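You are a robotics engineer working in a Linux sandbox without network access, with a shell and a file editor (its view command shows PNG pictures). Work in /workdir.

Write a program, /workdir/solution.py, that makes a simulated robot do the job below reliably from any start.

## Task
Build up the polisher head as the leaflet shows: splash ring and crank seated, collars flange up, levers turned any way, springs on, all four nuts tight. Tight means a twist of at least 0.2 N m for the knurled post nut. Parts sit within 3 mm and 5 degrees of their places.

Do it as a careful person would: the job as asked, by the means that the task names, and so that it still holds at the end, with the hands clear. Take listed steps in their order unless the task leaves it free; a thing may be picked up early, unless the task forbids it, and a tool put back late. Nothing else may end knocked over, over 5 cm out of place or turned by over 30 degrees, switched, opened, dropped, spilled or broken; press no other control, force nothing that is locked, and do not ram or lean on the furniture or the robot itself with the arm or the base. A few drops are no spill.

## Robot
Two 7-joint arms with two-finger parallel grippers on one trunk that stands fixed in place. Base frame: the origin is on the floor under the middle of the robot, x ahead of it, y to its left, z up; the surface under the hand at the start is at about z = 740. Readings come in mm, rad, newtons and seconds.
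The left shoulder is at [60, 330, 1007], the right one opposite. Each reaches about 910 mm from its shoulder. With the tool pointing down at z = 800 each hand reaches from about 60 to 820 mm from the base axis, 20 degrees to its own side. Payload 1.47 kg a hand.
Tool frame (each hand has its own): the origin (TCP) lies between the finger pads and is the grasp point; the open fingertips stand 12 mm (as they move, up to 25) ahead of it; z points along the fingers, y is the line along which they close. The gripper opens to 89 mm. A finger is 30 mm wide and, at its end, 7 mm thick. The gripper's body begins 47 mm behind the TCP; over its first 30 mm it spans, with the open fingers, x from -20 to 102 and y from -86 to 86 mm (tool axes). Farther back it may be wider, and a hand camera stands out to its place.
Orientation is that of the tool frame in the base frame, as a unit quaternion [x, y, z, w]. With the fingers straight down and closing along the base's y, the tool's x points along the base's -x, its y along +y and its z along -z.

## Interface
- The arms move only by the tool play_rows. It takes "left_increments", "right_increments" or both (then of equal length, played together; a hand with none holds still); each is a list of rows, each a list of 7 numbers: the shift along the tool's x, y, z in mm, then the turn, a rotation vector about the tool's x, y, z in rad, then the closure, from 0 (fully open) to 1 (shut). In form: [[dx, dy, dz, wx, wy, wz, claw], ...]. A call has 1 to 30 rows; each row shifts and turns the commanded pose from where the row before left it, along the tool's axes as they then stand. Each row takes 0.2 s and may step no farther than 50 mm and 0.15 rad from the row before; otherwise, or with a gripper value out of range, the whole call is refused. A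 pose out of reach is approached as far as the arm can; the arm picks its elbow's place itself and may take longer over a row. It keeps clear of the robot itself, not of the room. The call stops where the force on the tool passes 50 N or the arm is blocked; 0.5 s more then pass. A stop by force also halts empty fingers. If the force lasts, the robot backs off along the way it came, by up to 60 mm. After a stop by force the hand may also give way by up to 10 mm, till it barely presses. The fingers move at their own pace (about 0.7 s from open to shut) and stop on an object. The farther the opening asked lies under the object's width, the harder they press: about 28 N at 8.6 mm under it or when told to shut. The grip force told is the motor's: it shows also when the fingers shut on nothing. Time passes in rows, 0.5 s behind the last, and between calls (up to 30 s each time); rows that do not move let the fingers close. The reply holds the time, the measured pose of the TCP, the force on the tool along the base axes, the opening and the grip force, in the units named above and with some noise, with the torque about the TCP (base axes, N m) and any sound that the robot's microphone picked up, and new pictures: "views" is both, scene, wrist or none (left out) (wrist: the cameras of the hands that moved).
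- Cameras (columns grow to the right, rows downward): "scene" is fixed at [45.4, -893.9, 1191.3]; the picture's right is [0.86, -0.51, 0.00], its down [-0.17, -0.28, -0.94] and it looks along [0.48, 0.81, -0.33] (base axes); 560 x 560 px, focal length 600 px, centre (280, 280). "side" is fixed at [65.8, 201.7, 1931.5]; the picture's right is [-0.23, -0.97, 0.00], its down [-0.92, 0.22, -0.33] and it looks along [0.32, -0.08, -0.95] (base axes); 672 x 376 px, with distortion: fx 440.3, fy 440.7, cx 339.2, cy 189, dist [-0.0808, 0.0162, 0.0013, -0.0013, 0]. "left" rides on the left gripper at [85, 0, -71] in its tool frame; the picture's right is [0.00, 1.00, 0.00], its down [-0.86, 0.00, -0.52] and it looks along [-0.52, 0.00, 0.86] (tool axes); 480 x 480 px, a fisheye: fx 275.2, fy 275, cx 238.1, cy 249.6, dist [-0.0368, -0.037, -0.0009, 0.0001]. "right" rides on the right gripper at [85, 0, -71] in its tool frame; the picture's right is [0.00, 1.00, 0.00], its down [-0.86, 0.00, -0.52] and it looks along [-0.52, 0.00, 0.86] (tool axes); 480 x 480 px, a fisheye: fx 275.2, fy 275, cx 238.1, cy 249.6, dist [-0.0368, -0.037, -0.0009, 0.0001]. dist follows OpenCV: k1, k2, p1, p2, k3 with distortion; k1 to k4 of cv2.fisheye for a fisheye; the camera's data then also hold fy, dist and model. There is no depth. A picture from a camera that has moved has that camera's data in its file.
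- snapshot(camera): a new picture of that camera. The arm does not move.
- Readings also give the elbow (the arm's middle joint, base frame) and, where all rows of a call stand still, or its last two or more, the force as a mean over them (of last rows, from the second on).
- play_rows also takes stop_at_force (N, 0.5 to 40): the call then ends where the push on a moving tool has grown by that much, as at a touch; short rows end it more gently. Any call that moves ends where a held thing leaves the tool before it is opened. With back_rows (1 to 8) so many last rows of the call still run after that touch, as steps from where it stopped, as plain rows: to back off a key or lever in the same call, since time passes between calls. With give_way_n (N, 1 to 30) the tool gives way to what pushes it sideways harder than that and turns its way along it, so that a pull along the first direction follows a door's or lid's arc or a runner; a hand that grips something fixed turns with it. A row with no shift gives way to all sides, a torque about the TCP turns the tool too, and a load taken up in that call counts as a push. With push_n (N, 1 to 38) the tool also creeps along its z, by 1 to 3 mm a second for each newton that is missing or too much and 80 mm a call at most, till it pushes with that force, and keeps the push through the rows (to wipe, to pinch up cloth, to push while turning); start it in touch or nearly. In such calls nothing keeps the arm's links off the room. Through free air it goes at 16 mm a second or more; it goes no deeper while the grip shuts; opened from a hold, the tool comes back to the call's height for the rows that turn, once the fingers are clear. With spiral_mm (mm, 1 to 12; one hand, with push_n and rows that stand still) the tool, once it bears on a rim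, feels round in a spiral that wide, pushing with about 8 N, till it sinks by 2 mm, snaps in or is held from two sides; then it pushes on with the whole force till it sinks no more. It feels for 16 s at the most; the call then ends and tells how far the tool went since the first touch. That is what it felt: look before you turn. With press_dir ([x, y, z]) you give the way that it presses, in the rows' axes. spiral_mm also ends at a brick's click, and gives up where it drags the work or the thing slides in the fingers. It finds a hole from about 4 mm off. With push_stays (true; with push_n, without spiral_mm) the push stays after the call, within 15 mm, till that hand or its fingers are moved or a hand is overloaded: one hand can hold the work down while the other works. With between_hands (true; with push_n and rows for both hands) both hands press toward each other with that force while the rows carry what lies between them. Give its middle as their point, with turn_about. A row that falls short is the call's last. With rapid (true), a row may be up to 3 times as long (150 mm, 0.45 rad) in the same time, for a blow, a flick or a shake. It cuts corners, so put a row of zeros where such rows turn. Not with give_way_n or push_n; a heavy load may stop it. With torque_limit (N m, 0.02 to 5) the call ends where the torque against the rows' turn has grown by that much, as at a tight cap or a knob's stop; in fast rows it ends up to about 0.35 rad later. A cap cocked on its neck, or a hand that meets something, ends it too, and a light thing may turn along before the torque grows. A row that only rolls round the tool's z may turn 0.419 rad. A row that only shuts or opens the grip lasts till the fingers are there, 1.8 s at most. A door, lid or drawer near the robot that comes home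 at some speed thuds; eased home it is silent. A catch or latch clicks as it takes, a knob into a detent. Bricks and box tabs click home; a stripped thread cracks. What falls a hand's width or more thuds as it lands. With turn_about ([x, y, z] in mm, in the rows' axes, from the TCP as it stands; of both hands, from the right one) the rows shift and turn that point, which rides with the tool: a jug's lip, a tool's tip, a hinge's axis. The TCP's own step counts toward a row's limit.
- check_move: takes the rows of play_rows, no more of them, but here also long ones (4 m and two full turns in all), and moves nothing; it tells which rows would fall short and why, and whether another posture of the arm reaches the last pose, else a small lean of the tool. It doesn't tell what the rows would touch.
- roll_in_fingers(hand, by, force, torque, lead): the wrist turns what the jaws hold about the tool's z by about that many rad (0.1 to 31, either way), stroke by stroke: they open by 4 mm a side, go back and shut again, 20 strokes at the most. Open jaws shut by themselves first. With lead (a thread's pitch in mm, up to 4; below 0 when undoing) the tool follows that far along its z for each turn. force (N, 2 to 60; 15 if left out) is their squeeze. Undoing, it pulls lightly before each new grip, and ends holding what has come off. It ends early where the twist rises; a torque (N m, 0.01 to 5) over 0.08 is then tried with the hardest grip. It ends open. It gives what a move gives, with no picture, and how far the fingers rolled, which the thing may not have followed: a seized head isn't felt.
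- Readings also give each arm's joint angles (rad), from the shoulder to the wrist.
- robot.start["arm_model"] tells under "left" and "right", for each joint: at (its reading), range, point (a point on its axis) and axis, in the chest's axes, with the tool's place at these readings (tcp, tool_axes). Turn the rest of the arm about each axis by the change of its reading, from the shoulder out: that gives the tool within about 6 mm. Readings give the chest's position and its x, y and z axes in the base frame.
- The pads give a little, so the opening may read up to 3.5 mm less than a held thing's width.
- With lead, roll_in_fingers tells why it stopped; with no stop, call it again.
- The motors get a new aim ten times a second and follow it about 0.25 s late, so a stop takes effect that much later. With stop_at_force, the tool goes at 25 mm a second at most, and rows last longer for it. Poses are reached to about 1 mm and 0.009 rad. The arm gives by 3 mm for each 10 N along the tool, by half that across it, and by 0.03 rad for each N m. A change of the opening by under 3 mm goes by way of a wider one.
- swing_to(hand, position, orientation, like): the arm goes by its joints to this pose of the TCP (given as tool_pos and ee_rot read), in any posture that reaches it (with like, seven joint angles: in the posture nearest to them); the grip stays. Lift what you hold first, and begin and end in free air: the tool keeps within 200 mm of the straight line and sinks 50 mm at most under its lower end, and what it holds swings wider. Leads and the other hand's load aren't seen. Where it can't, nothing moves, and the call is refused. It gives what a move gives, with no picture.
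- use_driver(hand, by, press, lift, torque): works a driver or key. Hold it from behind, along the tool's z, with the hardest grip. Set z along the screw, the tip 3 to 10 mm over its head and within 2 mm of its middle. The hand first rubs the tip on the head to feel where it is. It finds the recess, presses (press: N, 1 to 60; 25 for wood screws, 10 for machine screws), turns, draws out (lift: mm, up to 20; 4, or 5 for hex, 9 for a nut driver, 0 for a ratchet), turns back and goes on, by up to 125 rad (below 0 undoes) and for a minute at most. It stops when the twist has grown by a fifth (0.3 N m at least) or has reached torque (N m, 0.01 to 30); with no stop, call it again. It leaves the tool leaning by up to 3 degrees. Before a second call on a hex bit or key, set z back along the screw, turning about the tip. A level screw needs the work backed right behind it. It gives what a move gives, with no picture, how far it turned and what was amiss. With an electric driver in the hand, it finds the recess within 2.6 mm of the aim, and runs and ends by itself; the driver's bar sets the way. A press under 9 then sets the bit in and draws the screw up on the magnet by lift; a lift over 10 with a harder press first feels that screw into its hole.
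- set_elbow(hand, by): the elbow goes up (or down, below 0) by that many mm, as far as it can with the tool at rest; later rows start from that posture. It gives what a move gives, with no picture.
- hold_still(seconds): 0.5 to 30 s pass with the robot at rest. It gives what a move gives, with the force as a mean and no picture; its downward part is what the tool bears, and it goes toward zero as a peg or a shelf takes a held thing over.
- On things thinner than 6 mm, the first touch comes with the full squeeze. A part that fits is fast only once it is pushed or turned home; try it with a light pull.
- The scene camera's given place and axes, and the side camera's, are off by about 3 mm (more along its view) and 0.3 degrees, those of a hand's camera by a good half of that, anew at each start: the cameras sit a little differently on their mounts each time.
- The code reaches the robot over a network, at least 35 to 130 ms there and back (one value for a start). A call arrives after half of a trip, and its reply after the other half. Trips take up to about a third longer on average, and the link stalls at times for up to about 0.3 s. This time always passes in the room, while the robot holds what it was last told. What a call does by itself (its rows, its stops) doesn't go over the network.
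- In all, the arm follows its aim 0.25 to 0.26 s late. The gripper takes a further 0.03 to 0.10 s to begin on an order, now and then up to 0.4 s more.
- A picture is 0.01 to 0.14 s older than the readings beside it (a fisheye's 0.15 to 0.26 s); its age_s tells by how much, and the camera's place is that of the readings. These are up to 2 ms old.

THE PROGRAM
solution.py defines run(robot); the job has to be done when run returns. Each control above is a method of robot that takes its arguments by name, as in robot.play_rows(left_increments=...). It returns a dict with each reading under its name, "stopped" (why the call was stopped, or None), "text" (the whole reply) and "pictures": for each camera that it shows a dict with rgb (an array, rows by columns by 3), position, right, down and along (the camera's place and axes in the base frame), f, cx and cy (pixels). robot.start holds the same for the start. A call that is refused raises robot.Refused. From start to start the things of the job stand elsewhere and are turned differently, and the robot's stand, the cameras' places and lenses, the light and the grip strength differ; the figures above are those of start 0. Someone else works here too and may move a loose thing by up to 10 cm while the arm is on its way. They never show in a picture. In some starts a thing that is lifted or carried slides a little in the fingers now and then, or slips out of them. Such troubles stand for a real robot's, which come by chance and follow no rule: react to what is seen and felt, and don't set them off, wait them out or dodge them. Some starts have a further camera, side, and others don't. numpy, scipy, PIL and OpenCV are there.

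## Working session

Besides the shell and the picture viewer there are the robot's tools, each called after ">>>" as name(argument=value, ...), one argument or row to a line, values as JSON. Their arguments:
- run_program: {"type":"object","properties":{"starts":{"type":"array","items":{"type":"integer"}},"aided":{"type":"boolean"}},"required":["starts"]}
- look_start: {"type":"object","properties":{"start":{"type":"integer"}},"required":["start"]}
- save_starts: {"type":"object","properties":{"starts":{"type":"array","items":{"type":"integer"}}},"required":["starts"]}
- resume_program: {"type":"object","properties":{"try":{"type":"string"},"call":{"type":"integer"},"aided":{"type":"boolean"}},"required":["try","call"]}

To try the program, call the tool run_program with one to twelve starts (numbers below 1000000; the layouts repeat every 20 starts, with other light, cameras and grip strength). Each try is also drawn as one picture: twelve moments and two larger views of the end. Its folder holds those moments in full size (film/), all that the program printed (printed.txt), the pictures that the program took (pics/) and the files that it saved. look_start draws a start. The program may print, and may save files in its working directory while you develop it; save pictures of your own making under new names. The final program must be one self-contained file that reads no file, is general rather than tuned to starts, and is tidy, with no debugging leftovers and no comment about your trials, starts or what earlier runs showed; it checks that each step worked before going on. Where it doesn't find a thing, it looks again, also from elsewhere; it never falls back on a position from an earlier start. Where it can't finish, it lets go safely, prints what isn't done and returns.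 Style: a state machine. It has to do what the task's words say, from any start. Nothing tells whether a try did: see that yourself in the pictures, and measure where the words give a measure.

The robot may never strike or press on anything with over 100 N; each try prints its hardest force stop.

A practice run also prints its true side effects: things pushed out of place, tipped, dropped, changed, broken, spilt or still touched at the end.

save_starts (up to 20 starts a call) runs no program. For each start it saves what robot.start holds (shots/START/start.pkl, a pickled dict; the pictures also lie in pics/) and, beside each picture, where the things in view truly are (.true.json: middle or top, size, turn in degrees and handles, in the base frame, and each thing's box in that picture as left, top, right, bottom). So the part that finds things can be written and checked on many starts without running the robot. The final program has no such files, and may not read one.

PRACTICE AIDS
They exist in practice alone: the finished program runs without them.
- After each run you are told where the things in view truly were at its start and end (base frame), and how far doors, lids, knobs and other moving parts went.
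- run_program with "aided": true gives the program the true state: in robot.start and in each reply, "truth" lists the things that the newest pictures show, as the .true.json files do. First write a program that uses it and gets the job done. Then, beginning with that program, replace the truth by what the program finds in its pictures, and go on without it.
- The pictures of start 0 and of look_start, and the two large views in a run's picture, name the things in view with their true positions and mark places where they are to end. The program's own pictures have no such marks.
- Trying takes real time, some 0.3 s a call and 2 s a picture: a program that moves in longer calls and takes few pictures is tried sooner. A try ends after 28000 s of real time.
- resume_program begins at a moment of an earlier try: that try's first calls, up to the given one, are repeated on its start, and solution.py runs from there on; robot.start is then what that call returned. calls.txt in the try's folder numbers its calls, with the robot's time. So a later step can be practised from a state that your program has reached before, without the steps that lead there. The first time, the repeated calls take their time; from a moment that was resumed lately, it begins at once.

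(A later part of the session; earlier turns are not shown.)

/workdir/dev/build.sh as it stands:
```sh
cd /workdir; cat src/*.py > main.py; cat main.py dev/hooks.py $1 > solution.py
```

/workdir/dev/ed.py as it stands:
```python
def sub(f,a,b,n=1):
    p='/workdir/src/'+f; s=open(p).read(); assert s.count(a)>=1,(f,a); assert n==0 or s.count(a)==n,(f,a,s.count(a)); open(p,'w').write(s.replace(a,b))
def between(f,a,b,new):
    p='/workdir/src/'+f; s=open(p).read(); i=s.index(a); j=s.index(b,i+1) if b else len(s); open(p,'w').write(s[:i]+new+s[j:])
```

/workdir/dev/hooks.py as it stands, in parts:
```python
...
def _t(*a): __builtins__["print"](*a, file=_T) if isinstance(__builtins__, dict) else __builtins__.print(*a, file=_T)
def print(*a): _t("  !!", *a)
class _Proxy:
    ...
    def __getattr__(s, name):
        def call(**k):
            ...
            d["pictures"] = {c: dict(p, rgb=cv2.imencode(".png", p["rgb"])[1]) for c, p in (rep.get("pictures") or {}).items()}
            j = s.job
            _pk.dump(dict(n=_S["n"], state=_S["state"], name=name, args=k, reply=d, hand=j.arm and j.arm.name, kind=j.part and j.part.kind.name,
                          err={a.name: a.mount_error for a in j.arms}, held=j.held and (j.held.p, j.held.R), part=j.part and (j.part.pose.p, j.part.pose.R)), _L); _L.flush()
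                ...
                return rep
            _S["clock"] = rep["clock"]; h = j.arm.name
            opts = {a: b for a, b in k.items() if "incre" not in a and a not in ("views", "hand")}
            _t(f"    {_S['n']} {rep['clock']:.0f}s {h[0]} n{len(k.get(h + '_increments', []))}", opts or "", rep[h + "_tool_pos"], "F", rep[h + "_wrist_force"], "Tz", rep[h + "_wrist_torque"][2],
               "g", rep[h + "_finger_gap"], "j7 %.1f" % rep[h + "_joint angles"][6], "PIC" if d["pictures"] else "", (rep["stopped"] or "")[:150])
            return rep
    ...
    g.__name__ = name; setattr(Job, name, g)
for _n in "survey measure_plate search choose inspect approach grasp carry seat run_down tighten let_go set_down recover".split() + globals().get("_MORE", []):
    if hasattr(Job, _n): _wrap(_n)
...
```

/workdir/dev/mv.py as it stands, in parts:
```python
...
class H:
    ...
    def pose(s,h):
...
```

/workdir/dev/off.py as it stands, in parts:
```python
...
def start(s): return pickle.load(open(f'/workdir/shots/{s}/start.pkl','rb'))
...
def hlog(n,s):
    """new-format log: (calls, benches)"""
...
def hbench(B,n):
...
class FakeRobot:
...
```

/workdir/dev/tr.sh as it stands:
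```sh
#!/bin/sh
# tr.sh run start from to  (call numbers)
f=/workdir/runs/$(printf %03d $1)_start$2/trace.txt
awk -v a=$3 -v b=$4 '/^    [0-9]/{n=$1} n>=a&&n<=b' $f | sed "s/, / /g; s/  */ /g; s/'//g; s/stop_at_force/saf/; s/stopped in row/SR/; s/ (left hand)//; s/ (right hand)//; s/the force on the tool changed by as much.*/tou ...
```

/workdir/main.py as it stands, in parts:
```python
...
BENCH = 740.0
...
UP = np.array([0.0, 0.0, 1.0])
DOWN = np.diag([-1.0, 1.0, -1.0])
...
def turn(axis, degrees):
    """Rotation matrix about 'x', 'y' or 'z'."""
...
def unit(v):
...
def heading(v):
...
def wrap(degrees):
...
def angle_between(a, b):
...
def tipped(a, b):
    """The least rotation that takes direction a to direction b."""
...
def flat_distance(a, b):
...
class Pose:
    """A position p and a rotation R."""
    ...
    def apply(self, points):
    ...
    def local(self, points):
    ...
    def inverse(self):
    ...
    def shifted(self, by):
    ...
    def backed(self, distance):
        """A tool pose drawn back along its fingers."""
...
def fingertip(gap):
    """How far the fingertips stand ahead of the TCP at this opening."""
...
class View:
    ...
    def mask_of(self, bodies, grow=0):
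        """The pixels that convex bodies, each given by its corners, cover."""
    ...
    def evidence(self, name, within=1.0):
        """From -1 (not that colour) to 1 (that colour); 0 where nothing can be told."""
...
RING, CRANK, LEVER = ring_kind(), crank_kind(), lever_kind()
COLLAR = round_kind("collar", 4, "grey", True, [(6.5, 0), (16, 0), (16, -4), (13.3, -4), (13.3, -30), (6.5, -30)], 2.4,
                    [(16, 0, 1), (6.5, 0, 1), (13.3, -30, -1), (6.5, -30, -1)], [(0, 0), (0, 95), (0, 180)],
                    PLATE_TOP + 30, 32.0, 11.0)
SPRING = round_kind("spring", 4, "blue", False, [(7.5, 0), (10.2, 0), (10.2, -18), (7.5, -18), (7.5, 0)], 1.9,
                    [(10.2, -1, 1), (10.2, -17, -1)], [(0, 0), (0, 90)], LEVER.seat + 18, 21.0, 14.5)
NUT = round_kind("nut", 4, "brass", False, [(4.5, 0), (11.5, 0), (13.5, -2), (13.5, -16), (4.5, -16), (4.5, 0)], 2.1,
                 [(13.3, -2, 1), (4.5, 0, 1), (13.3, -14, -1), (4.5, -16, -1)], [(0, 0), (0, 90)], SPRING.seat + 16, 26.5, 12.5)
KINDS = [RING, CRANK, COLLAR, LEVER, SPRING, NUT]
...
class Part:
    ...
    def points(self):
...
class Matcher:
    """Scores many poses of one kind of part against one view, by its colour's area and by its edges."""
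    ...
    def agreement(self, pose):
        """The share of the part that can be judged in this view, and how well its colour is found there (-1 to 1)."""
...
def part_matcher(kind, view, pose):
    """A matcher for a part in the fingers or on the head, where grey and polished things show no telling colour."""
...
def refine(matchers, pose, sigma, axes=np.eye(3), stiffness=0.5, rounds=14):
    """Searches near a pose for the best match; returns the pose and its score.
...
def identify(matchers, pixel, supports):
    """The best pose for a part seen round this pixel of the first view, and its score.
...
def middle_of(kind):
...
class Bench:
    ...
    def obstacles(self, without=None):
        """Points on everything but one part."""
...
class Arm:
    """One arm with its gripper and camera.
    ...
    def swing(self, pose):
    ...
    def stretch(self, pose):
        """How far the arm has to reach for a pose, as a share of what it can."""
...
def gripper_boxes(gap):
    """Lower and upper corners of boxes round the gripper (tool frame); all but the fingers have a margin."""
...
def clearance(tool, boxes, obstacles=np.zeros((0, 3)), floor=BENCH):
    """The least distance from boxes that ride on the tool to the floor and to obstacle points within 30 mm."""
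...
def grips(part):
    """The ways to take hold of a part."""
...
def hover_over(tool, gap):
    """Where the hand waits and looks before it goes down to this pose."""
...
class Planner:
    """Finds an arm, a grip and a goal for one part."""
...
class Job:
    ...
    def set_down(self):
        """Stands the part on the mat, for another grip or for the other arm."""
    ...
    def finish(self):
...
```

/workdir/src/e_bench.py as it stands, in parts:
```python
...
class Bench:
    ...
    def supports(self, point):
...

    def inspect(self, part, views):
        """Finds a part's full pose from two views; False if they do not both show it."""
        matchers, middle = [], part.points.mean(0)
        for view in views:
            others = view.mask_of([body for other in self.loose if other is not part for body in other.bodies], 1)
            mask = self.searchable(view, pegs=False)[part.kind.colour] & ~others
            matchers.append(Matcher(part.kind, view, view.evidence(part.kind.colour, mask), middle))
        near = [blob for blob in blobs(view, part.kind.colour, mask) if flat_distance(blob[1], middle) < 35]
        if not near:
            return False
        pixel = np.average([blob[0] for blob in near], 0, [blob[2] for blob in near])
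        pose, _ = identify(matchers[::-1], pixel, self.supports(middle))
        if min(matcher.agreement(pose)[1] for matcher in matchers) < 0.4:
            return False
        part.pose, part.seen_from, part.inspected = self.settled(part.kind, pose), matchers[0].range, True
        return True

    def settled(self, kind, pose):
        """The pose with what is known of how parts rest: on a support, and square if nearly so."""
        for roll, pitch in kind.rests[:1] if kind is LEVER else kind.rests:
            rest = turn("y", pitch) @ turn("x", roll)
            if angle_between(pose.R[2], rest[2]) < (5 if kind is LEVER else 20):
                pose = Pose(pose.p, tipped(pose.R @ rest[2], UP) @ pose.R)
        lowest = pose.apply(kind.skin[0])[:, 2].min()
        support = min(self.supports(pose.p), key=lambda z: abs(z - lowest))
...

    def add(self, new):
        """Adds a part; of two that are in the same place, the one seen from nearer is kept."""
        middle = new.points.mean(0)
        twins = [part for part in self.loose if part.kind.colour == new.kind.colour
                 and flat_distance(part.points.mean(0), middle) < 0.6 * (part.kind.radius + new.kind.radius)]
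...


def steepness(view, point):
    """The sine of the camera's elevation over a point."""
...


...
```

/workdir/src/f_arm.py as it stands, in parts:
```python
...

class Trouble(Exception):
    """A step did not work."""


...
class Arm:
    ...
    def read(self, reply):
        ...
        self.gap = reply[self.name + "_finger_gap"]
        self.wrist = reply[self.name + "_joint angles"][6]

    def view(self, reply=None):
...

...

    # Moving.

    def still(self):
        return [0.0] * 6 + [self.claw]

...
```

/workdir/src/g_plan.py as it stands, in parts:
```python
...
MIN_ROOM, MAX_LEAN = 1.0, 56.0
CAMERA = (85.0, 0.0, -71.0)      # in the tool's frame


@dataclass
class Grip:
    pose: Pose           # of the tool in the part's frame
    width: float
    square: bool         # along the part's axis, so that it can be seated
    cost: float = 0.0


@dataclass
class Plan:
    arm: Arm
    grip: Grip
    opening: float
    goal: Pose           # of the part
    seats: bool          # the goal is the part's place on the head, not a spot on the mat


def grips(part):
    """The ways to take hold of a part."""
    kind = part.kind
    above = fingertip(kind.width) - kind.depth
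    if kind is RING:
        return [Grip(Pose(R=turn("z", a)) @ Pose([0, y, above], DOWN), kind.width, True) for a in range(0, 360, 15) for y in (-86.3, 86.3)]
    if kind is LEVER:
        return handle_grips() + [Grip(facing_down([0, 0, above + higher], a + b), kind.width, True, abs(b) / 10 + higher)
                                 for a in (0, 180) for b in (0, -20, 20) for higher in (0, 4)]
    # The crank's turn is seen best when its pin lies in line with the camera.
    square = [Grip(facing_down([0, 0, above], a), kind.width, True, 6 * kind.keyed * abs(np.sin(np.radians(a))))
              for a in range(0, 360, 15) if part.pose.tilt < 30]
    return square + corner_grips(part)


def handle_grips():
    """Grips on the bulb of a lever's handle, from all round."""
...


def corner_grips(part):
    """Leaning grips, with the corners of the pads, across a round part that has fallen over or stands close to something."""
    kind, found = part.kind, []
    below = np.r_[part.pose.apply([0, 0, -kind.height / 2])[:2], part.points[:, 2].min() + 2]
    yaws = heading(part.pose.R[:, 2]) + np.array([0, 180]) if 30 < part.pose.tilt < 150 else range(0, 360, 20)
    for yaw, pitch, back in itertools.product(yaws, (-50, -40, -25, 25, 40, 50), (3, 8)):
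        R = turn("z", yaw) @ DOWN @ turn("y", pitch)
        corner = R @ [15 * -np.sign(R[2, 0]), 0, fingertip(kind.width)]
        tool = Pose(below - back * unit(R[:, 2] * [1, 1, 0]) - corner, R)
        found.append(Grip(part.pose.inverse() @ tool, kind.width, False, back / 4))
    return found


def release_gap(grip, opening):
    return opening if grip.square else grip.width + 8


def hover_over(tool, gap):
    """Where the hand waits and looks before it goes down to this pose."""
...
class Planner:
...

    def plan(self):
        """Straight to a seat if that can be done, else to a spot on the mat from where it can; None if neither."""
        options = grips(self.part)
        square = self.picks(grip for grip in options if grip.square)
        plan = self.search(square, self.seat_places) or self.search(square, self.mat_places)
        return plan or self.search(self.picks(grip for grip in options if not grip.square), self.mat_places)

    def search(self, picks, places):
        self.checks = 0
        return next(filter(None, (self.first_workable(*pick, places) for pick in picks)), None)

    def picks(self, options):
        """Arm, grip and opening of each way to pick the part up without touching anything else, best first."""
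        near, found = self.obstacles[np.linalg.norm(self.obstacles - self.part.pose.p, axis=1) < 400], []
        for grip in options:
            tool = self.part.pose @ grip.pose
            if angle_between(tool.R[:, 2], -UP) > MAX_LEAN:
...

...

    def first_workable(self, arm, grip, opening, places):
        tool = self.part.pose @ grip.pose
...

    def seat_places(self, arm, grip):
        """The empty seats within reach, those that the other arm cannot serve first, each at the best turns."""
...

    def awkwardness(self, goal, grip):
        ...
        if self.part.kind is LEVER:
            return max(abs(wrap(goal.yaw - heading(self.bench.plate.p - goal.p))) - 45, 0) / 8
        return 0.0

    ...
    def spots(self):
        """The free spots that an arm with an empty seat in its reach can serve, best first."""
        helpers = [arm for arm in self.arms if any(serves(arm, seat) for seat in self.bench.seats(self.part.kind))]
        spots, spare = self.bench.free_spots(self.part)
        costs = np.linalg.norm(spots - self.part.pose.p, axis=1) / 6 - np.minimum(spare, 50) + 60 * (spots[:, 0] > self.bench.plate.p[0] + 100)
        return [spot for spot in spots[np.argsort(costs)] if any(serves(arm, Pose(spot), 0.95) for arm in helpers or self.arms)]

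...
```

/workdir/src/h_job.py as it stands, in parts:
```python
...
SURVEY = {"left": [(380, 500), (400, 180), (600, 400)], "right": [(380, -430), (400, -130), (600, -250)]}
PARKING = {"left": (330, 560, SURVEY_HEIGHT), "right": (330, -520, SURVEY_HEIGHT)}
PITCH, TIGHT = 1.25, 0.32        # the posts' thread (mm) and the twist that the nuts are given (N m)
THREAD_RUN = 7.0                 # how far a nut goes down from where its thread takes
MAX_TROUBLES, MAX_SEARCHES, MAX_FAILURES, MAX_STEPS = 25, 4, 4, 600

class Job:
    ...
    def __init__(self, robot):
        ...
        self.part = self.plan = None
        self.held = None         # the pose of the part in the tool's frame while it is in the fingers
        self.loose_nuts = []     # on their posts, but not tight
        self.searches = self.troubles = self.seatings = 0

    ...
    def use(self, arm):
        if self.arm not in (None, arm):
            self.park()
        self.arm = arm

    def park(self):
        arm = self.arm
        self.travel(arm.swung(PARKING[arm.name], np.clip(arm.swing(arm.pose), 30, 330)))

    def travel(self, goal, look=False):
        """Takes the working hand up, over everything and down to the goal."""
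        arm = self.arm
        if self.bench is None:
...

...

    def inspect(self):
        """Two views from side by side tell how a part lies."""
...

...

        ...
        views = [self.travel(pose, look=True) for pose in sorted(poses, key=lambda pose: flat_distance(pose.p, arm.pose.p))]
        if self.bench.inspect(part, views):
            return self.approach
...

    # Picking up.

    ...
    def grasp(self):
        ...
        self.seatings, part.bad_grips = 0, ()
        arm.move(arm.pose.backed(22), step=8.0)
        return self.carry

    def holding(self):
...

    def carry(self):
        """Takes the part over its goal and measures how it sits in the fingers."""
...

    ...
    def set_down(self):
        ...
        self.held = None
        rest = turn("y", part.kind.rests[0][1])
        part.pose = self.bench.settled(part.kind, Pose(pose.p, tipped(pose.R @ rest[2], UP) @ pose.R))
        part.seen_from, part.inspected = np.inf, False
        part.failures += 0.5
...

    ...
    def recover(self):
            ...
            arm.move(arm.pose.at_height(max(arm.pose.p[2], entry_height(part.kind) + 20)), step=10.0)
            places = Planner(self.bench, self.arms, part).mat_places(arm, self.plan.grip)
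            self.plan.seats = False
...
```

```bash
cd /workdir/dev; cat > t17.py <<'E'
from off import *
np.set_printoptions(precision=2,suppress=True,linewidth=200)
C,B=hlog(14,18)
for d in C:
    if d['n']<=158 and d['name']!='check_move' and d['hand']=='right' and (d['n']<20 or d['n']>120 or d['n']%6==0):
        r=d['reply']; print(d['n'],d['state'],np.array(r['right_tool_pos']).round(),np.array(r['right_joint angles']),np.array(r['right_elbow']).round())
print([d['reply']['text'] for d in C if d['n']==157])
C,B=hlog(14,13)
print([ (d['n'],d['reply']) for d in C if d['name']=='check_move' and len(d['reply'])>2][:2])
E
python t17.py | cut -c1-900
```

```text
3 survey [ 381. -430. 1024.] [ 0.95 -0.92 -0.86  2.29 -0.65  1.56 -2.23] [ -30. -528. 1212.]
4 survey [ 400. -131. 1026.] [ 1.54 -0.47 -0.84  2.15 -0.35  1.33 -2.3 ] [  94. -432. 1284.]
5 survey [ 598. -248. 1025.] [ 2.37 -0.45 -1.97  1.57 -0.42  1.4  -2.59] [ 199. -397. 1260.]
6 survey [ 332. -520. 1028.] [ 1.8   0.62 -2.58  2.33  0.33  1.37 -2.94] [  60. -196. 1272.]
102 carry [512. 114. 907.] [ 1.26  0.74 -0.74  1.33  0.5   1.25 -2.63] [ 161. -124. 1196.]
108 inspect [ 513. -299.  905.] [ 1.51  0.63 -1.61  2.15  0.71  1.13 -0.66] [ 122. -162. 1246.]
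114 grasp [ 480. -239.  803.] [ 1.47  0.73 -1.36  2.26  0.95  1.04 -0.45] [ 131. -134. 1218.]
120 inspect [ 548. -304.  908.] [ 1.24  0.4  -1.29  2.04  0.44  1.03 -1.89] [ 150. -227. 1270.]
121 inspect [ 428. -312.  903.] [ 2.08  0.53 -2.09  2.48  0.54  1.01 -2.01] [  39. -200. 1274.]
123 approach [ 482. -303.  805.] [ 1.37  0.77 -1.37  2.25  0.87  1.05 -0.57] [ 153. -134. 1212.]
124 grasp [ 481. -304.  806.] [ 1.37  0.76 -1.37  2.25  0.86  1.05 -0.58] [ 150. -138. 1214.]
125 grasp [ 479. -306.  783.] [ 1.34  0.8  -1.31  2.26  0.92  1.   -0.61] [ 159. -129. 1201.]
126 grasp [ 480. -305.  783.] [ 1.34  0.8  -1.31  2.26  0.92  1.   -0.61] [ 159. -129. 1201.]
127 grasp [ 481. -304.  805.] [ 1.38  0.77 -1.37  2.25  0.86  1.04 -0.58] [ 149. -136. 1210.]
128 carry [328. 113. 908.] [ 2.2   1.01 -1.59  1.87  1.02  1.42  0.37] [ -40.  -95. 1164.]
129 seat [329. 115. 909.] [ 2.12  0.97 -1.54  1.8   1.01  1.49  0.37] [ -20.  -96. 1171.]
130 seat [329. 114. 847.] [ 2.1   1.05 -1.45  1.87  1.1   1.4   0.33] [ -30.  -81. 1149.]
131 let_go [328. 114. 847.] [ 2.1   1.04 -1.45  1.87  1.11  1.4   0.33] [ -25.  -81. 1148.]
132 let_go [327. 114. 907.] [ 2.12  0.98 -1.55  1.81  1.02  1.5   0.36] [ -26.  -95. 1170.]
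133 inspect [247.  92. 905.] [ 2.29  0.11 -1.16  2.17  0.12  0.93  1.02] [  59. -254. 1295.]
134 inspect [251. -27. 904.] [ 2.02 -0.52 -0.96  2.51 -0.49  1.    1.35] [ 150. -418. 1281.]
140 approach [250.  32. 809.] [ 3.06 -0.61 -1.89  2.2  -0.67  1.1   0.04] [ 243. -297. 1235.]
141 grasp [251.  30. 810.] [ 3.05 -0.61 -1.88  2.21 -0.66  1.1   0.05] [ 244. -296. 1238.]
142 grasp [246.  22. 771.] [ 3.06 -0.73 -1.93  2.24 -0.81  1.06  0.14] [ 271. -299. 1211.]
143 grasp [246.  22. 771.] [ 3.06 -0.73 -1.93  2.24 -0.81  1.06  0.14] [ 271. -299. 1211.]
144 grasp [248.  27. 793.] [ 3.04 -0.71 -1.87  2.22 -0.77  1.11  0.12] [ 267. -301. 1221.]
145 carry [325. -77. 906.] [ 2.07 -0.76 -1.17  2.44 -0.76  1.18  0.23] [ 192. -472. 1231.]
146 seat [327. -72. 907.] [ 2.22 -0.64 -1.28  2.32 -0.65  1.28  0.19] [ 198. -430. 1251.]
147 seat [327. -74. 906.] [ 2.22 -0.64 -1.28  2.32 -0.65  1.28  0.18] [ 200. -433. 1250.]
148 seat [328. -74. 846.] [ 2.34 -0.62 -1.49  2.39 -0.73  1.11  0.22] [ 214. -414. 1246.]
149 let_go [327. -74. 846.] [ 2.33 -0.62 -1.49  2.4  -0.73  1.11  0.22] [ 212. -418. 1249.]
150 let_go [327. -75. 907.] [ 2.22 -0.65 -1.28  2.32 -0.65  1.29  0.19] [ 200. -431. 1251.]
152 approach [ 572. -169.  805.] [ 2.44 -0.92 -1.93  1.89 -0.99  1.1  -0.13] [ 278. -449. 1167.]
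153 grasp [ 571. -170.  806.] [ 2.44 -0.92 -1.93  1.89 -0.99  1.1  -0.12] [ 280. -447. 1170.]
154 grasp [ 573. -168.  770.] [ 2.48 -0.98 -1.99  1.88 -1.05  1.05 -0.1 ] [ 293. -448. 1156.]
155 grasp [ 573. -168.  769.] [ 2.48 -0.98 -1.99  1.88 -1.06  1.05 -0.1 ] [ 293. -448. 1156.]
156 grasp [ 573. -167.  791.] [ 2.46 -0.95 -1.95  1.88 -1.02  1.08 -0.11] [ 284. -450. 1161.]
157 carry [522.  81. 913.] [ 3.06 -1.18 -1.62  1.36 -1.17  1.6  -0.24] [ 333. -299. 1117.]
158 recover [522.  80. 913.] [ 3.06 -1.18 -1.62  1.36 -1.17  1.6  -0.24] [ 333. -299. 1117.]
["clock: 360.3\nleft_tool_pos: [331.8, 560.3, 1025.1]\nleft_ee_rot: [0.749, -0.663, 0.0, 0.002]\nleft_wrist_force: [-0.1, 0.1, -0.4]\nleft_wrist_torque: [-0.01, 0.0, 0.02]\nleft_finger_gap: 44.9\nleft_finger_force: 0.1\nleft_joint angles: [-0.019, -0.499, -0.559, 2.265, -0.265, 1.321, -1.902]\nleft_elbow: [-41.2, 357.4, 1285.7]\nright_tool_pos: [522.2, 80.6, 912.6]\nright_ee_rot: [0.725, 0.689, 0.0, 0.0]\nright_wrist_force: [0.9, 0.0, -0.4]\nright_wrist_torque: [0.02, 0.0, 0.0]\nright_finger_gap: 20.6\nright_finger_force: 28.0\nright_joint angles: [3.063, -1.175, -1.62, 1.363, -1.173, 1.604, -0.239]\nright_elbow: [333.4, -298.8, 1117.2]\nright hand out of reach, approached as far as the arm can: row 13 (row 13: joint 1 at its end (1 is at the shoulder); short by 36.0 mm and 0.052 rad)\nright joints allow a turn about the tool's z of: [3.316, -2.793]\nchest position: [0.1, -0.1, 1007.0]\n
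[(12, {'stopped': None, 'text': 'every row is in reach', 'every row is in reach': '', 'truth': [{'name': 'splash ring', 'centre': [503.0, 364.0, 748.0], 'size': [180.0, 180.0, 16.0], 'yaw': -4.0, 'tilt': 0, 'foot_top_z': [740.0, 756.0]}, {'name': 'orbit crank', 'centre': [361.0, 564.0, 753.0], 'size': [56.0, 56.0, 27.0], 'yaw': -118.0, 'tilt': 0, 'foot_top_z': [740.0, 767.0]}, {'name': 'post collar', 'centre': [256.0, 37.0, 755.0], 'size': [33.0, 31.0, 30.0], 'yaw': -142.0, 'tilt': 0, 'foot_top_z': [740.0, 770.0]}, {'name': 'loose clamp lever', 'centre': [250.0, -127.0, 751.0], 'size': [86.0, 30.0, 24.0], 'yaw': 71.0, 'tilt': 13, 'foot_top_z': [729.0, 772.0]}, {'name': 'pressure spring', 'centre': [648.0, -159.0, 749.0], 'size': [21.0, 20.0, 18.0], 'yaw': -168.0, 'tilt': 0, 'foot_top_z': [740.0, 758.0]}, {'name': 'post collar', 'centre': [366.0, 384.0, 755.0], 'size': [33.0, 31.0, 30.0],
```

```bash
cd /workdir/dev; cat > t18.py <<'E'
from off import *
C,B=hlog(14,10)
b=hbench(B,250)
print(b.plate.p,b.plate.yaw,b.leaflet.p,b.leaflet.yaw,b.strip.p,b.strip.yaw)
for p in b.loose+b.placed: print(p.kind.name,p.pose.p,round(p.pose.tilt),round(p.pose.yaw))
p=[p for p in b.loose if p.kind is SPRING][0]
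r=FakeRobot(start(10)); arms=[Arm(r,'right'),Arm(r,'left')];pl=Planner(b,arms,p)
out=[]
for g in grips(p):
    t=p.pose@g.pose
    bx=gripper_boxes(g.width+5);q=t.local(pl.obstacles);dd=np.linalg.norm(np.maximum(np.abs(q[:,None]-bx.mean(1))-np.ptp(bx,axis=1)/2,0),axis=2);i,j=np.unravel_index(dd.argmin(),dd.shape)
    hv=hover_over(t,g.width+5)
    out.append((round(dd.min(),1),j,pl.obstacles[i],t.R[:,2],t.R[:,0],[round(clearance(x,bx,pl.obstacles),1) for x in (t,t.backed(12),hv,hv.shifted(40*UP))],[(round(a.swing(t)),round(a.stretch(t),2)) for a in arms]))
for x in sorted(out,key=lambda x:-x[0])[:14]: print(*x)
E
python t18.py; ls ../runs/014_start10 ../runs/014_start10/film
```

```text
[422.42 -29.87 786.  ] 0.24682036263787846 [ 636. -128.  740.] 0.0 [ 477.73 -319.76  752.  ] 0.2678806584146039
spring [586.62 -85.67 758.  ] 0 0
nut [ 307.96 -238.92  756.  ] 0 0
nut [ 429.79 -381.7   756.  ] 0 0
nut [ 533.59 -371.69  756.  ] 0 0
nut [ 297.33 -294.59  756.  ] 0 0
spring [ 386.18 -292.84  758.  ] 0 1
splash ring [422.42 -29.87 802.  ] 0 -15
crank [422.42 -29.87 807.  ] 0 0
collar [ 516.82 -123.46  816.  ] 0 -45
collar [516.01  64.54 816.  ] 0 -15
collar [ 328.82 -124.27  816.  ] 0 -30
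collar [328.01  63.73 816.  ] 0 -45
lever [ 516.82 -123.46  835.  ] 0 90
lever [516.01  64.54 835.  ] 0 -89
lever [ 328.82 -124.27  835.  ] 0 90
lever [328.01  63.73 835.  ] 0 -90
spring [ 516.82 -123.46  853.  ] 0 45
spring [516.01  64.54 853.  ] 0 30
0.0 3 [516.37 -63.72 833.69] [ 0.  0. -1.] [-1.  0.  0.] [0.0, 0.0, 8.2, 36.7] [(25, np.float64(0.8)), (38, np.float64(0.95))]
0.0 3 [ 522.37 -121.16  866.5 ] [ 0.  0. -1.] [-0.97 -0.26  0.  ] [0.0, 0.0, 0.0, 35.8] [(10, np.float64(0.8)), (53, np.float64(0.95))]
0.0 3 [ 522.37 -121.16  866.5 ] [ 0.  0. -1.] [-0.87 -0.5   0.  ] [0.0, 0.0, 0.0, 35.8] [(355, np.float64(0.8)), (68, np.float64(0.95))]
0.0 3 [ 522.37 -121.16  866.5 ] [ 0.  0. -1.] [-0.71 -0.71  0.  ] [0.0, 0.0, 0.0, 33.7] [(340, np.float64(0.8)), (83, np.float64(0.95))]
0.0 12 [519.8  -64.68 833.28] [ 0.  0. -1.] [-0.5  -0.87  0.  ] [0.0, 0.0, 0.0, 30.7] [(325, np.float64(0.8)), (98, np.float64(0.95))]
0.0 12 [520.84 -66.78 836.98] [ 0.  0. -1.] [-0.26 -0.97  0.  ] [0.0, 0.0, 0.0, 28.6] [(310, np.float64(0.8)), (113, np.float64(0.95))]
0.0 0 [ 528.82 -114.77  816.  ] [ 0.  0. -1.] [-0. -1.  0.] [0.0, 0.0, 0.0, 16.9] [(295, np.float64(0.8)), (128, np.float64(0.95))]
0.0 12 [ 526.41 -120.4   816.  ] [ 0.  0. -1.] [ 0.26 -0.97  0.  ] [0.0, 0.0, 0.0, 11.9] [(280, np.float64(0.8)), (143, np.float64(0.95))]
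0.0 12 [ 529.19 -122.16  816.  ] [ 0.  0. -1.] [ 0.5  -0.87  0.  ] [0.0, 0.0, 0.3, 12.5] [(265, np.float64(0.8)), (158, np.float64(0.95))]
0.0 3 [ 676.57 -159.43  824.29] [ 0.  0. -1.] [ 0.71 -0.71  0.  ] [0.0, 0.0, 0.0, 11.8] [(250, np.float64(0.8)), (173, np.float64(0.95))]
0.0 3 [ 676.57 -159.43  824.29] [ 0.  0. -1.] [ 0.87 -0.5   0.  ] [0.0, 0.0, 1.9, 19.5] [(235, np.float64(0.8)), (188, np.float64(0.95))]
0.0 3 [ 676.57 -131.49  824.29] [ 0.  0. -1.] [ 0.97 -0.26  0.  ] [0.0, 0.0, 0.0, 14.8] [(220, np.float64(0.8)), (203, np.float64(0.95))]
0.0 3 [ 676.57 -103.56  824.29] [ 0.  0. -1.] [ 1. -0.  0.] [0.0, 0.0, 0.0, 16.6] [(205, np.float64(0.8)), (218, np.float64(0.95))]
0.0 3 [676.57 -82.6  824.29] [ 0.  0. -1.] [0.97 0.26 0.  ] [0.0, 0.0, 0.0, 14.9] [(190, np.float64(0.8)), (233, np.float64(0.95))]
../runs/014_start10:
calls.txt
film
film.png
log.pkl
pics
printed.txt
solution.py
trace.txt

../runs/014_start10/film:
00_0s.png
01_29s.png
02_56s.png
03_93s.png
04_121s.png
05_155s.png
06_197s.png
07_251s.png
08_315s.png
09_415s.png
10_521s.png
11_613s.png
```

```bash
cd /workdir/dev; cat > t19.py <<'E'
from off import *
np.set_printoptions(precision=0,suppress=True,linewidth=200)
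import glob
for f in sorted(glob.glob('/workdir/runs/01[3-9]_start*')+glob.glob('/workdir/runs/0[2-9]*_start*')):
    n=int(f.split('/')[-1][:3]);s=int(f.split('start')[-1])
    if len(sys.argv)>1 and n!=int(sys.argv[1]): continue
    try: C,B=hlog(n,s)
    except Exception: continue
    C=[d for d in C if d['name']!='check_move']
    for i,d in enumerate(C):
        if 'left the tool' in (d['reply'].get('stopped') or ''):
            h=d['hand'];r=d['reply'];j=max(k for k in range(i) if C[k]['state']=='grasp' and C[k-1]['state']=='grasp' and C[k-1]['reply'][h+'_finger_force']<10)
            g=C[j]['reply']
            nxt=next((e for e in C[i+1:] if e['reply']['pictures']),None)
            T=[t for t in (nxt['reply'].get('truth',[]) if nxt else []) if d['kind'] in t['name'] and np.hypot(*(np.array(t['centre'][:2])-r[h+'_tool_pos'][:2]))<130]
            print(n,s,d['n'],d['kind'],'gap',g[h+'_finger_gap'],'pick',np.array(g[h+'_tool_pos']),'stop',np.array(r[h+'_tool_pos']),'dt %.1f'%(r['clock']-g['clock']),[(t['centre'],t['tilt']) for t in T])
E
python t19.py; sh tr.sh 14 13 226 231 220
```

```text
14 13 70 collar gap 31.9 pick [255.  37. 783.] stop [258.  36. 940.] dt 3.3 [([257.0, 38.0, 755.0], 0)]
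14 13 180 lever gap 22.2 pick [ 315. -250.  772.] stop [ 320. -250.  826.] dt 2.4 [([331.0, -247.0, 751.0], 13)]
14 13 229 lever gap 22.5 pick [ 301. -250.  770.] stop [ 306. -250.  792.] dt 2.2 [([314.0, -247.0, 751.0], 13)]
14 13 326 lever gap 22.5 pick [ 288. -249.  771.] stop [ 289. -252.  839.] dt 3.3 [([284.0, -264.0, 749.0], 176)]
14 15 137 lever gap 23.6 pick [ 477. -334.  782.] stop [ 486. -268.  916.] dt 3.5 [([592.0, -282.0, 751.0], 13), ([421.0, -310.0, 749.0], 176)]
14 7 44 crank gap 55.4 pick [453. 371. 767.] stop [445. 281. 851.] dt 3.2 [([452.0, 370.0, 753.0], 0)]
 226 375s r n8 {saf: 6.0} [300.5 -250.3 770.1] F [0.6 0.2 0.2] Tz 0.01 g 37.0 j0.4 
 227 376s r n1 [300.8 -250.1 770.5] F [1.0 0.5 0.1] Tz 0.02 g 22.5 j0.4 
 228 378s r n4 [305.6 -250.0 791.5] F [-0.5 -0.4 1.0] Tz 0.02 g 0.2 j0.5 
carry 378s lever [ 298. -249.5 759.9] tilt 13 yaw -2 f0.5
 229 378s r n8 [305.8 -250.2 791.6] F [-0.4 0.1 -0.6] Tz -0.01 g 0.2 j0.4 PIC SR 1: the held thing left the tool; the commanded pose is now the measured one
 !! carry: the right hand did not get to its aim: SR 1: the held thing left the tool; the commanded pose is now the measured one
recover 378s lever [ 298. -249.5 759.9] tilt 13 yaw -2 f0.5
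 230 380s r n3 [305.6 -250.0 791.5] F [-0.1 0.0 0.0] Tz 0.03 g 0.2 j0.4 
 231 381s r n1 [305.6 -250.0 791.5] F [0.7 0.2 -0.9] Tz 0.0 g 36.6 j0.4 
```

```bash
cd /workdir/dev; cat > /tmp/e1.py <<'E'
import sys; sys.path.insert(0,'/workdir/dev')
from ed import *
sub('f_arm.py','''        self.wrist = reply[self.name + "_joint angles"][6]
''','''        self.shoulder_turn, *_, self.wrist = reply[self.name + "_joint angles"]
''')
sub('f_arm.py','''    # Moving.

''','''    def drift(self):
        """How far (rad) the first joint is turned away from the hand; it creeps toward its end as the arm works."""
        return self.shoulder_turn + self.side * np.radians(heading(self.pose.p - self.shoulder))

    # Moving.

    def straighten(self):
        """Brings the elbow back over the line from the shoulder to the hand."""
        like = [self.shoulder_turn - self.drift(), -0.2, 0.0, 2.2, 0.0, 1.2, np.radians(self.swing(self.pose) - 180)]
        try:
            self.read(self.robot.swing_to(hand=self.name, position=self.pose.p.tolist(), like=list(map(float, like)),
                                          orientation=Rotation.from_matrix(self.pose.R).as_quat().tolist()))
        except self.robot.Refused as refusal:
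            print(f"the {self.name} arm keeps its posture: {refusal}")

''')
sub('h_job.py','''        if self.arm not in (None, arm):
            self.park()
        self.arm = arm
''','''        if self.arm and (self.arm is not arm or abs(arm.drift()) > MAX_DRIFT):
            self.park()
        self.arm = arm
''')
sub('h_job.py','''np.clip(arm.swing(arm.pose), 30, 330)))

    def travel''','''np.clip(arm.swing(arm.pose), 30, 330)))
        if abs(arm.drift()) > MAX_DRIFT / 2:
            arm.straighten()

    def travel''')
sub('h_job.py','''MAX_TROUBLES,''','''MAX_DRIFT = 1.3
MAX_TROUBLES,''')

# planner
between('g_plan.py','@dataclass\nclass Plan:','def handle_grips','''@dataclass
class Plan:
    arm: Arm
    grip: Grip
    opening: float
    goal: Pose           # of the part
    seats: bool          # the goal is the part's place on the head, not a spot on the mat
    taker: "Plan" = None      # how the other hand takes the part over at the goal, which is then in mid-air


def square_grips(kind):
    """Grips on the top of a part, along its axis."""
    above = fingertip(kind.width) - kind.depth
    if kind is RING:
        return [Grip(Pose(R=turn("z", a)) @ Pose([0, y, above], DOWN), kind.width, True) for a in range(0, 360, 15) for y in (-86.3, 86.3)]
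    if kind is LEVER:
        return [Grip(facing_down([0, 0, above + higher], a + b), kind.width, True, abs(b) / 10 + higher)
                for a in (0, 180) for b in (0, -20, 20) for higher in (0, 4)]
    # The crank's turn is seen best when its pin lies in line with the camera.
    return [Grip(facing_down([0, 0, above], a), kind.width, True, 6 * kind.keyed * abs(np.sin(np.radians(a)))) for a in range(0, 360, 15)]


def underside_grips(kind):
    """Grips on an upturned part that leave its top free for the other hand."""
    if kind is LEVER:
        return [grip for grip in handle_grips() if angle_between(grip.pose.R[:, 2], UP) < 35]
    width = 26.6 if kind is COLLAR else kind.width
    return [Grip(Pose([0, 0, kind.depth - kind.height - fingertip(width)], turn("z", a)), width, False) for a in range(0, 360, 15)]


''')
between('g_plan.py','def corner_grips','def release_gap','''def corner_grips(part):
    """Leaning grips, with the corners of the pads, across a round part that has fallen over or stands close to something."""
    kind, found = part.kind, []
    below = np.r_[part.pose.apply([0, 0, -kind.height / 2])[:2], part.points[:, 2].min() + 2]
    if 45 < part.pose.tilt < 135:
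        leans = itertools.product(heading(part.pose.R[:, 2]) + np.array([0, 180]), (-50, -40, -25, 25, 40, 50), [0], (3, 8))
    else:
        below[2] += max(kind.height - kind.depth - 6, 0)
        leans = itertools.product(range(0, 360, 15), (-45, -30, -18, -9, 1, 9, 18, 30, 45), (0, -8, 8), (8, 14))
    for yaw, pitch, roll, back in leans:
        R = turn("z", yaw) @ DOWN @ turn("y", pitch)
        corner = [15 * -np.sign(R[2, 0]), 0, fingertip(kind.width)]
        tip = Pose(below - back * unit(R[:, 2] * [1, 1, 0]) + kind.radius * np.sin(np.radians(abs(roll))) * UP, R @ turn("x", roll))
        found.append(Grip(part.pose.inverse() @ tip @ Pose(np.negative(corner)), kind.width, False, back / 4 + abs(roll) / 2))
    return found


''')
between('g_plan.py','    def plan(self):','    def picks(','''    def plan(self):
        """Straight to a seat if that can be done, else to a spot on the mat from where it can; None if neither."""
        part, kind = self.part, self.part.kind
        if part.pose.tilt > 135:
            return self.search(self.picks(underside_grips(kind)), self.handover)
        square = self.picks(square_grips(kind) if part.pose.tilt < (90 if kind is LEVER else 30) else [])
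        plan = self.search(square, self.to_seat) or self.search(square, self.to_mat)
        if plan or kind is RING:
            return plan
        return self.search(self.picks(handle_grips() if kind is LEVER else corner_grips(part)), self.to_mat)

    def search(self, picks, method):
        self.checks = 0
        return next(filter(None, (method(*pick) for pick in picks if self.checks < 10)), None)

''')
between('g_plan.py','    def first_workable','    def seat_places','''    def to_seat(self, arm, grip, opening):
        return self.first_workable(arm, grip, opening, self.seat_places(arm, grip), True)

    def to_mat(self, arm, grip, opening):
        return self.first_workable(arm, grip, opening, self.mat_places(arm, grip), False)

    def first_workable(self, arm, grip, opening, goals, seats):
        tool = self.part.pose @ grip.pose
        boxes = gripper_boxes(release_gap(grip, opening))
        for goal in goals:
            there = goal @ grip.pose
            over = there.shifted((entry_height(self.part.kind) - goal.p[2] if seats else 60) * UP)
            if arm.reaches(there) and arm.reaches(over) and all(
                    clearance(pose, boxes, self.obstacles) >= MIN_ROOM for pose in (there, over, there.shifted(15 * UP))):
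                self.checks += 1
                if arm.can_follow([hover_over(tool, opening), tool, tool.shifted(120 * UP), over.shifted(20 * UP), there]):
                    return Plan(arm, grip, opening, goal, seats)
                break
        return None

    def handover(self, arm, grip, opening):
        """The hands meet level, over free mat, with the part's top toward the other hand."""
        kind, tool = self.part.kind, self.part.pose @ grip.pose
        other = next(other for other in self.arms if other is not arm)
        spots, spare = self.bench.free_spots(self.part)
        spot = spots[np.argmin(np.hypot(2 * (spots[:, 0] - 380), spots[:, 1]) - 3 * np.minimum(spare, 50))]
        takes = [take for take in square_grips(kind) if take.cost == 0 or kind is not LEVER]
        takes = [take for take in takes if kind is LEVER or abs(take.pose.R[:, 1] @ grip.pose.R[:, 1]) < 0.1]
        goals = [Pose([*spot[:2], MEETING_HEIGHT], turn("x", 90 * arm.side) @ turn("z", roll)) for roll in range(0, 360, 30)]

        def strain(option):
            goal, take = option
            return max(abs(arm.swing(goal @ grip.pose) - 180), abs(other.swing(goal @ take.pose) - 180))

        for goal, take in sorted(itertools.product(goals, takes), key=strain)[:4]:
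            self.checks += 1
            if arm.can_follow([hover_over(tool, opening), tool, tool.shifted(120 * UP), goal @ grip.pose]) and other.can_follow(
                    [(goal @ take.pose).backed(80), goal @ take.pose]):
                return Plan(arm, grip, opening, goal, False, Plan(other, take, take.width + 20, goal, False))
        return None

''')
sub('g_plan.py','CAMERA = ','MEETING_HEIGHT = 1000.0\nCAMERA = ')
between('g_plan.py','        """The free spots that an arm with','        spots, spare = self.bench.free_spots(self.part)\n        costs','''        """The free spots that an arm with an empty seat in easy reach can serve, best first."""
        seats = self.bench.seats(self.part.kind)
        helpers = [arm for arm in self.arms if any(serves(arm, seat, 0.93) for seat in seats)]
''')
sub('g_plan.py','''max(abs(wrap(goal.yaw - heading(self.bench.plate.p - goal.p))) - 45, 0) / 8''','''abs(wrap(goal.yaw - heading(self.bench.plate.p - goal.p))) / 10''')

# job
sub('h_job.py','''        arm.move(arm.pose.backed(22), step=8.0)
        return self.carry
''','''        arm.move(arm.pose.backed(22), step=8.0)
        return self.turn_over if plan.taker else self.carry
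''')
sub('h_job.py','''    def carry(self):''','''    def turn_over(self):
        """Hands an upturned part to the other hand, which takes it by its top."""
        giver, plan, kind = self.arm, self.plan, self.part.kind
        taker, take = plan.taker.arm, plan.taker.grip
        self.travel(plan.goal @ self.held.inverse())
        shown = giver.pose @ self.held
        taker.set_gap(plan.taker.opening)
        try:
            views = [taker.move((shown @ take.pose).backed(distance), look=True) for distance in (70, 30)]
            shown, _ = refine([part_matcher(kind, view, shown) for view in views], shown, [2, 2, 2, 4, 4, 4 * kind.keyed],
                              shown.R, stiffness=3.0, rounds=20)
            taker.move((shown @ take.pose).backed(30))
            taker.feel(shown @ take.pose, step=5.0)
            taker.grip(0)
            if abs(taker.gap - take.width) > 3.5:
                raise Trouble(f"the {taker.name} hand did not get hold of the {kind.name}")
            self.arm, self.plan, self.held = taker, plan.taker, taker.pose.inverse() @ shown
            self.held.p[1] = take.pose.inverse().p[1]
        finally:
            empty = giver if self.arm is taker else taker
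            empty.grip(max(plan.opening, plan.taker.opening))
            empty.move(empty.pose.backed(80), step=15.0)
            empty.park()
        return self.put_aside

    def put_aside(self):
        """Chooses a spot on the mat for the held part."""
        arm, plan = self.arm, self.plan
        boxes, planner = gripper_boxes(plan.opening), Planner(self.bench, self.arms, self.part)
        goals = (goal for goal in planner.mat_places(arm, plan.grip) if arm.reaches(goal @ plan.grip.pose)
                 and clearance(goal @ plan.grip.pose, boxes, planner.obstacles, BENCH - 10) >= MIN_ROOM)
        self.plan = Plan(arm, plan.grip, plan.opening, next(goals, self.part.pose), False)
        return self.carry

    def carry(self):''')
between('h_job.py','''            places = Planner(self.bench, self.arms, part).mat_places''','''        self.held = None
        if part:''','''            return self.put_aside
''')
between('h_job.py','    def park(self):','    def travel(','''    def park(self):
        self.arm.park(self.travel)

''')
sub('f_arm.py','''    def straighten(self):
        """Brings the elbow back over the line from the shoulder to the hand."""
''','''    def park(self, travel=None):
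        """Takes the hand out of the way and brings the elbow back over the line from the shoulder to the hand."""
        (travel or self.move)(self.swung(PARKING[self.name], np.clip(self.swing(self.pose), 30, 330)))
        if abs(self.drift()) < MAX_DRIFT / 2:
            return
''')
sub('h_job.py','''PARKING = {"left": (330, 560, SURVEY_HEIGHT), "right": (330, -520, SURVEY_HEIGHT)}
''','')
sub('h_job.py','''MAX_DRIFT = 1.3
''','')
sub('f_arm.py','''class Trouble(''','''PARKING = {"left": (330, 560, 1025), "right": (330, -520, 1025)}
MAX_DRIFT = 1.3


class Trouble(''')
sub('h_job.py','''        rest = turn("y", part.kind.rests[0][1])
        part.pose = self.bench.settled(part.kind, Pose(pose.p, tipped(pose.R @ rest[2], UP) @ pose.R))
''','''        if pose.tilt < 60:
            pose = Pose(pose.p, tipped(pose.R @ turn("y", part.kind.rests[0][1])[2], UP) @ pose.R)
        part.pose = self.bench.settled(part.kind, pose)
''')

# bench.inspect
between('e_bench.py','    def inspect(self','    def settled(','''    def inspect(self, part, views):
        """Finds from two views what a part is and how it lies; None if they do not both show one."""
        colour, middle = part.kind.colour, part.points.mean(0)
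        self.loose = [other for other in self.loose if other is not part and not twins(other, part)]
        masks = [self.searchable(view, pegs=False)[colour] & ~view.mask_of([body for other in self.loose for body in other.bodies], 1)
                 for view in views]
        near = [blob for blob in blobs(views[0], colour, masks[0]) if flat_distance(blob[1], middle) < 35]
        if not near:
            return None
        pixel = np.average([blob[0] for blob in near], 0, [blob[2] for blob in near])
        best = (None, 0.0)
        for kind in KINDS:
            if kind.colour != colour or (kind is RING) != (part.kind is RING):
                continue
            matchers = [Matcher(kind, view, view.evidence(colour, mask), middle) for view, mask in zip(views, masks)]
            pose, score = identify(matchers, pixel, self.supports(middle))
            found = Part(kind, self.settled(kind, pose), matchers[0].range, True, part.failures, part.bad_grips)
            if score > best[1] and found.points[:, 2].min() > BENCH - 4 and min(m.agreement(pose)[1] for m in matchers) > 0.4:
                best = (found, score)
        if best[0]:
            self.loose.append(best[0])
        return best[0]

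''')
between('e_bench.py','''        middle = new.points.mean(0)
        twins = [''','def steepness','''        known = [part for part in self.loose if twins(part, new)]
        if all(part.seen_from > new.seen_from for part in known):
            self.loose = [part for part in self.loose if part not in known] + [new]


def twins(a, b):
    """Whether two parts are so close that they must be one."""
    return a.kind.colour == b.kind.colour and flat_distance(a.points.mean(0), b.points.mean(0)) < 0.6 * (a.kind.radius + b.kind.radius)


''')
between('h_job.py','        if self.bench.inspect(part, views):','    # Picking up.','''        self.part = self.bench.inspect(part, views[::-1])
        if self.part and self.part.kind is part.kind:
            return self.approach
        print(f"a {part.kind.name} is not where it seemed to be")
        self.troubles += 0.5
        self.bench.update(views[-1])
        return self.choose

''')
E
python /tmp/e1.py && sh build.sh && python -c "import sys;sys.path.insert(0,'..');import main"; grep -n "grips(" ../src/*.py | cut -c1-140
```

```text
../src/g_plan.py:27:def square_grips(kind):
../src/g_plan.py:39:def underside_grips(kind):
../src/g_plan.py:42:        return [grip for grip in handle_grips() if angle_between(grip.pose.R[:, 2], UP) < 35]
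../src/g_plan.py:47:def handle_grips():
../src/g_plan.py:55:def corner_grips(part):
../src/g_plan.py:108:            return self.search(self.picks(underside_grips(kind)), self.handover)
../src/g_plan.py:109:        square = self.picks(square_grips(kind) if part.pose.tilt < (90 if kind is LEVER else 30) else [])
../src/g_plan.py:113:        return self.search(self.picks(handle_grips() if kind is LEVER else corner_grips(part)), self.to_mat)
../src/g_plan.py:171:        takes = [take for take in square_grips(kind) if take.cost == 0 or kind is not LEVER]
```

```bash
cd /workdir/dev; sed -i 's/"survey measure_plate search choose inspect approach grasp carry/"survey measure_plate search choose inspect approach grasp turn_over put_aside carry/' hooks.py
sed -i 's/"j7 %.1f" % rep\[h + "_joint angles"\]\[6\]/"j1 %.1f j7 %.1f" % tuple(rep[h + "_joint angles"][::6])/' hooks.py
python - <<'E'
s=open('hooks.py').read()
s=s.replace('''            j = s.job
''','''            j = s.job; h = k.get("hand") or next((a[:-11] for a in k if a.endswith("_increments")), j.arm and j.arm.name)
''').replace('hand=j.arm and j.arm.name,','hand=h,').replace('''_S["clock"] = rep["clock"]; h = j.arm.name''','''_S["clock"] = rep["clock"]''').replace('("views", "hand")','("views", "hand", "position", "orientation", "like")').replace('''{h[0]} n{len''','''{h[0]}{"" if name == "play_rows" else " " + name} n{len''')
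open('hooks.py','w').write(s)
E
cat > x2.py <<'E'

# ==== test: upset parts on purpose, then let the job right them ====
_M = dict(mode=None)
_plan, _stance = Planner.plan, Planner.stance
def _p(self):
    kind = self.part.kind
    if _M["mode"] == "flip":
        for arm, grip, opening in self.picks(g for g in square_grips(kind) if g.cost == 0)[:4]:
            tool = self.part.pose @ grip.pose
            other = next(o for o in self.arms if o is not arm)
            spots, spare = self.bench.free_spots(self.part)
            spot = spots[np.argmin(np.hypot(2 * (spots[:, 0] - 380), spots[:, 1]) - 3 * np.minimum(spare, 50))]
            takes = [t for t in underside_grips(kind) if (t.cost == 0 and angle_between(t.pose.R[:, 2], UP) < 9 if kind is LEVER else abs(t.pose.R[:, 1] @ grip.pose.R[:, 1]) < 0.1)]
            goals = [Pose([*spot[:2], MEETING_HEIGHT], turn("x", -90 * arm.side) @ turn("z", roll)) for roll in range(0, 360, 30)]
            for goal, take in sorted(itertools.product(goals, takes), key=lambda o: max(abs(arm.swing(o[0] @ grip.pose) - 180), abs(other.swing(o[0] @ o[1].pose) - 180)))[:4]:
                if arm.can_follow([hover_over(tool, opening), tool, tool.shifted(120 * UP), goal @ grip.pose]) and other.can_follow([(goal @ take.pose).backed(80), goal @ take.pose]):
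                    return Plan(arm, grip, opening, goal, False, Plan(other, take, take.width + 20, goal, False))
        return None
    if _M["mode"] == "side":
        return self.search(self.picks(g for g in corner_grips(self.part) if abs(angle_between(g.pose.R[:, 2], -UP) - 45) < 0.2), self.to_mat)
    return _plan(self)
def _st(self, grip):
    kind = self.part.kind
    if not _M["mode"]: return _stance(self, grip)
    R = turn("x", 180) if _M["mode"] == "flip" else Rotation.from_rotvec(unit(np.cross(grip.pose.R[:, 2], -UP)) * 90, degrees=True).as_matrix()
    pose = Pose([*(-R @ middle_of(kind))[:2], -(kind.skin[0] @ R[2]).min()], R)
    return pose.shifted(max(2 - clearance(pose @ grip.pose, gripper_boxes(grip.width + 8), floor=0.0), 0) * UP)
Planner.plan, Planner.stance = _p, _st
class Test(Job):
    kind = RING
    def due(self): return self.kind
    def until(self, state, stop):
        for _ in range(40):
            try: state = state()
            except (Trouble, self.robot.Refused) as t:
                print(f"{state.__name__}: {t}"); state = self.recover
            if state is None or stop(state): return
    def run(self):
        self.until(self.survey, lambda s: s == self.choose)
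        for kind, mode in TESTS:
            _t("=====", kind.name, mode); self.kind = kind; _M["mode"] = mode
            self.until(self.choose, lambda s: s == self.set_down)
            self.set_down(); part = self.part
            others = [p for p in self.bench.loose if p.kind is kind and p is not part]
            for p in others: p.failures += 10
            _M["mode"] = None; _t("===== right it"); part.failures = 0
            self.until(self.choose, lambda s: s == self.approach and self.part.pose.tilt < 20)
            print(kind.name, mode, "ends at tilt", self.part and self.part.pose.tilt)
            for p in others: p.failures -= 10
        self.finish()
TESTS = [(LEVER, "flip"), (COLLAR, "side"), (COLLAR, "flip"), (NUT, "side"), (SPRING, "side"), (CRANK, "flip")]
def run(robot):
    t = _tm.time(); p = _Proxy(robot); p.job = Test(p)
    try: p.job.run()
    except Exception: _t(_tb.format_exc()); raise
    finally: _t("real %.0f" % (_tm.time() - t))
E
sh build.sh dev/x2.py; cat > t18.py <<'E'
from off import *
import time
C,B=hlog(14,10)
b=hbench(B,250)
p=[p for p in b.loose if p.kind is SPRING][0]
r=FakeRobot(start(10)); arms=[Arm(r,'right'),Arm(r,'left')];t=time.time();pl=Planner(b,arms,p).plan()
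print(time.time()-t,pl and (pl.arm.name,pl.opening,(p.pose@pl.grip.pose).R[:,2],(p.pose@pl.grip.pose).p,pl.goal.p,pl.goal.tilt))
C,B=hlog(14,15)
b=hbench(B,160)
p=[p for p in b.loose if p.pose.tilt>100][0]
t=time.time();pl=Planner(b,arms,p).plan()
print(time.time()-t,p.pose.p,p.pose.tilt,pl and (pl.arm.name,pl.opening,(p.pose@pl.grip.pose).R[:,2],(p.pose@pl.grip.pose).p,pl.goal.p,(pl.goal@pl.grip.pose).R,(pl.goal@pl.taker.grip.pose).R))
E
python t18.py
```

```text
8.434374570846558 ('right', 34.0, array([-0.22,  0.22, -0.95]), array([587.55, -86.6 , 769.98]), array([ 388.53, -206.29,  758.  ]), 0.00011459665254114654)
0.5805583000183105 [ 416.   -295.48  741.44] 175.51092840859064 None
```

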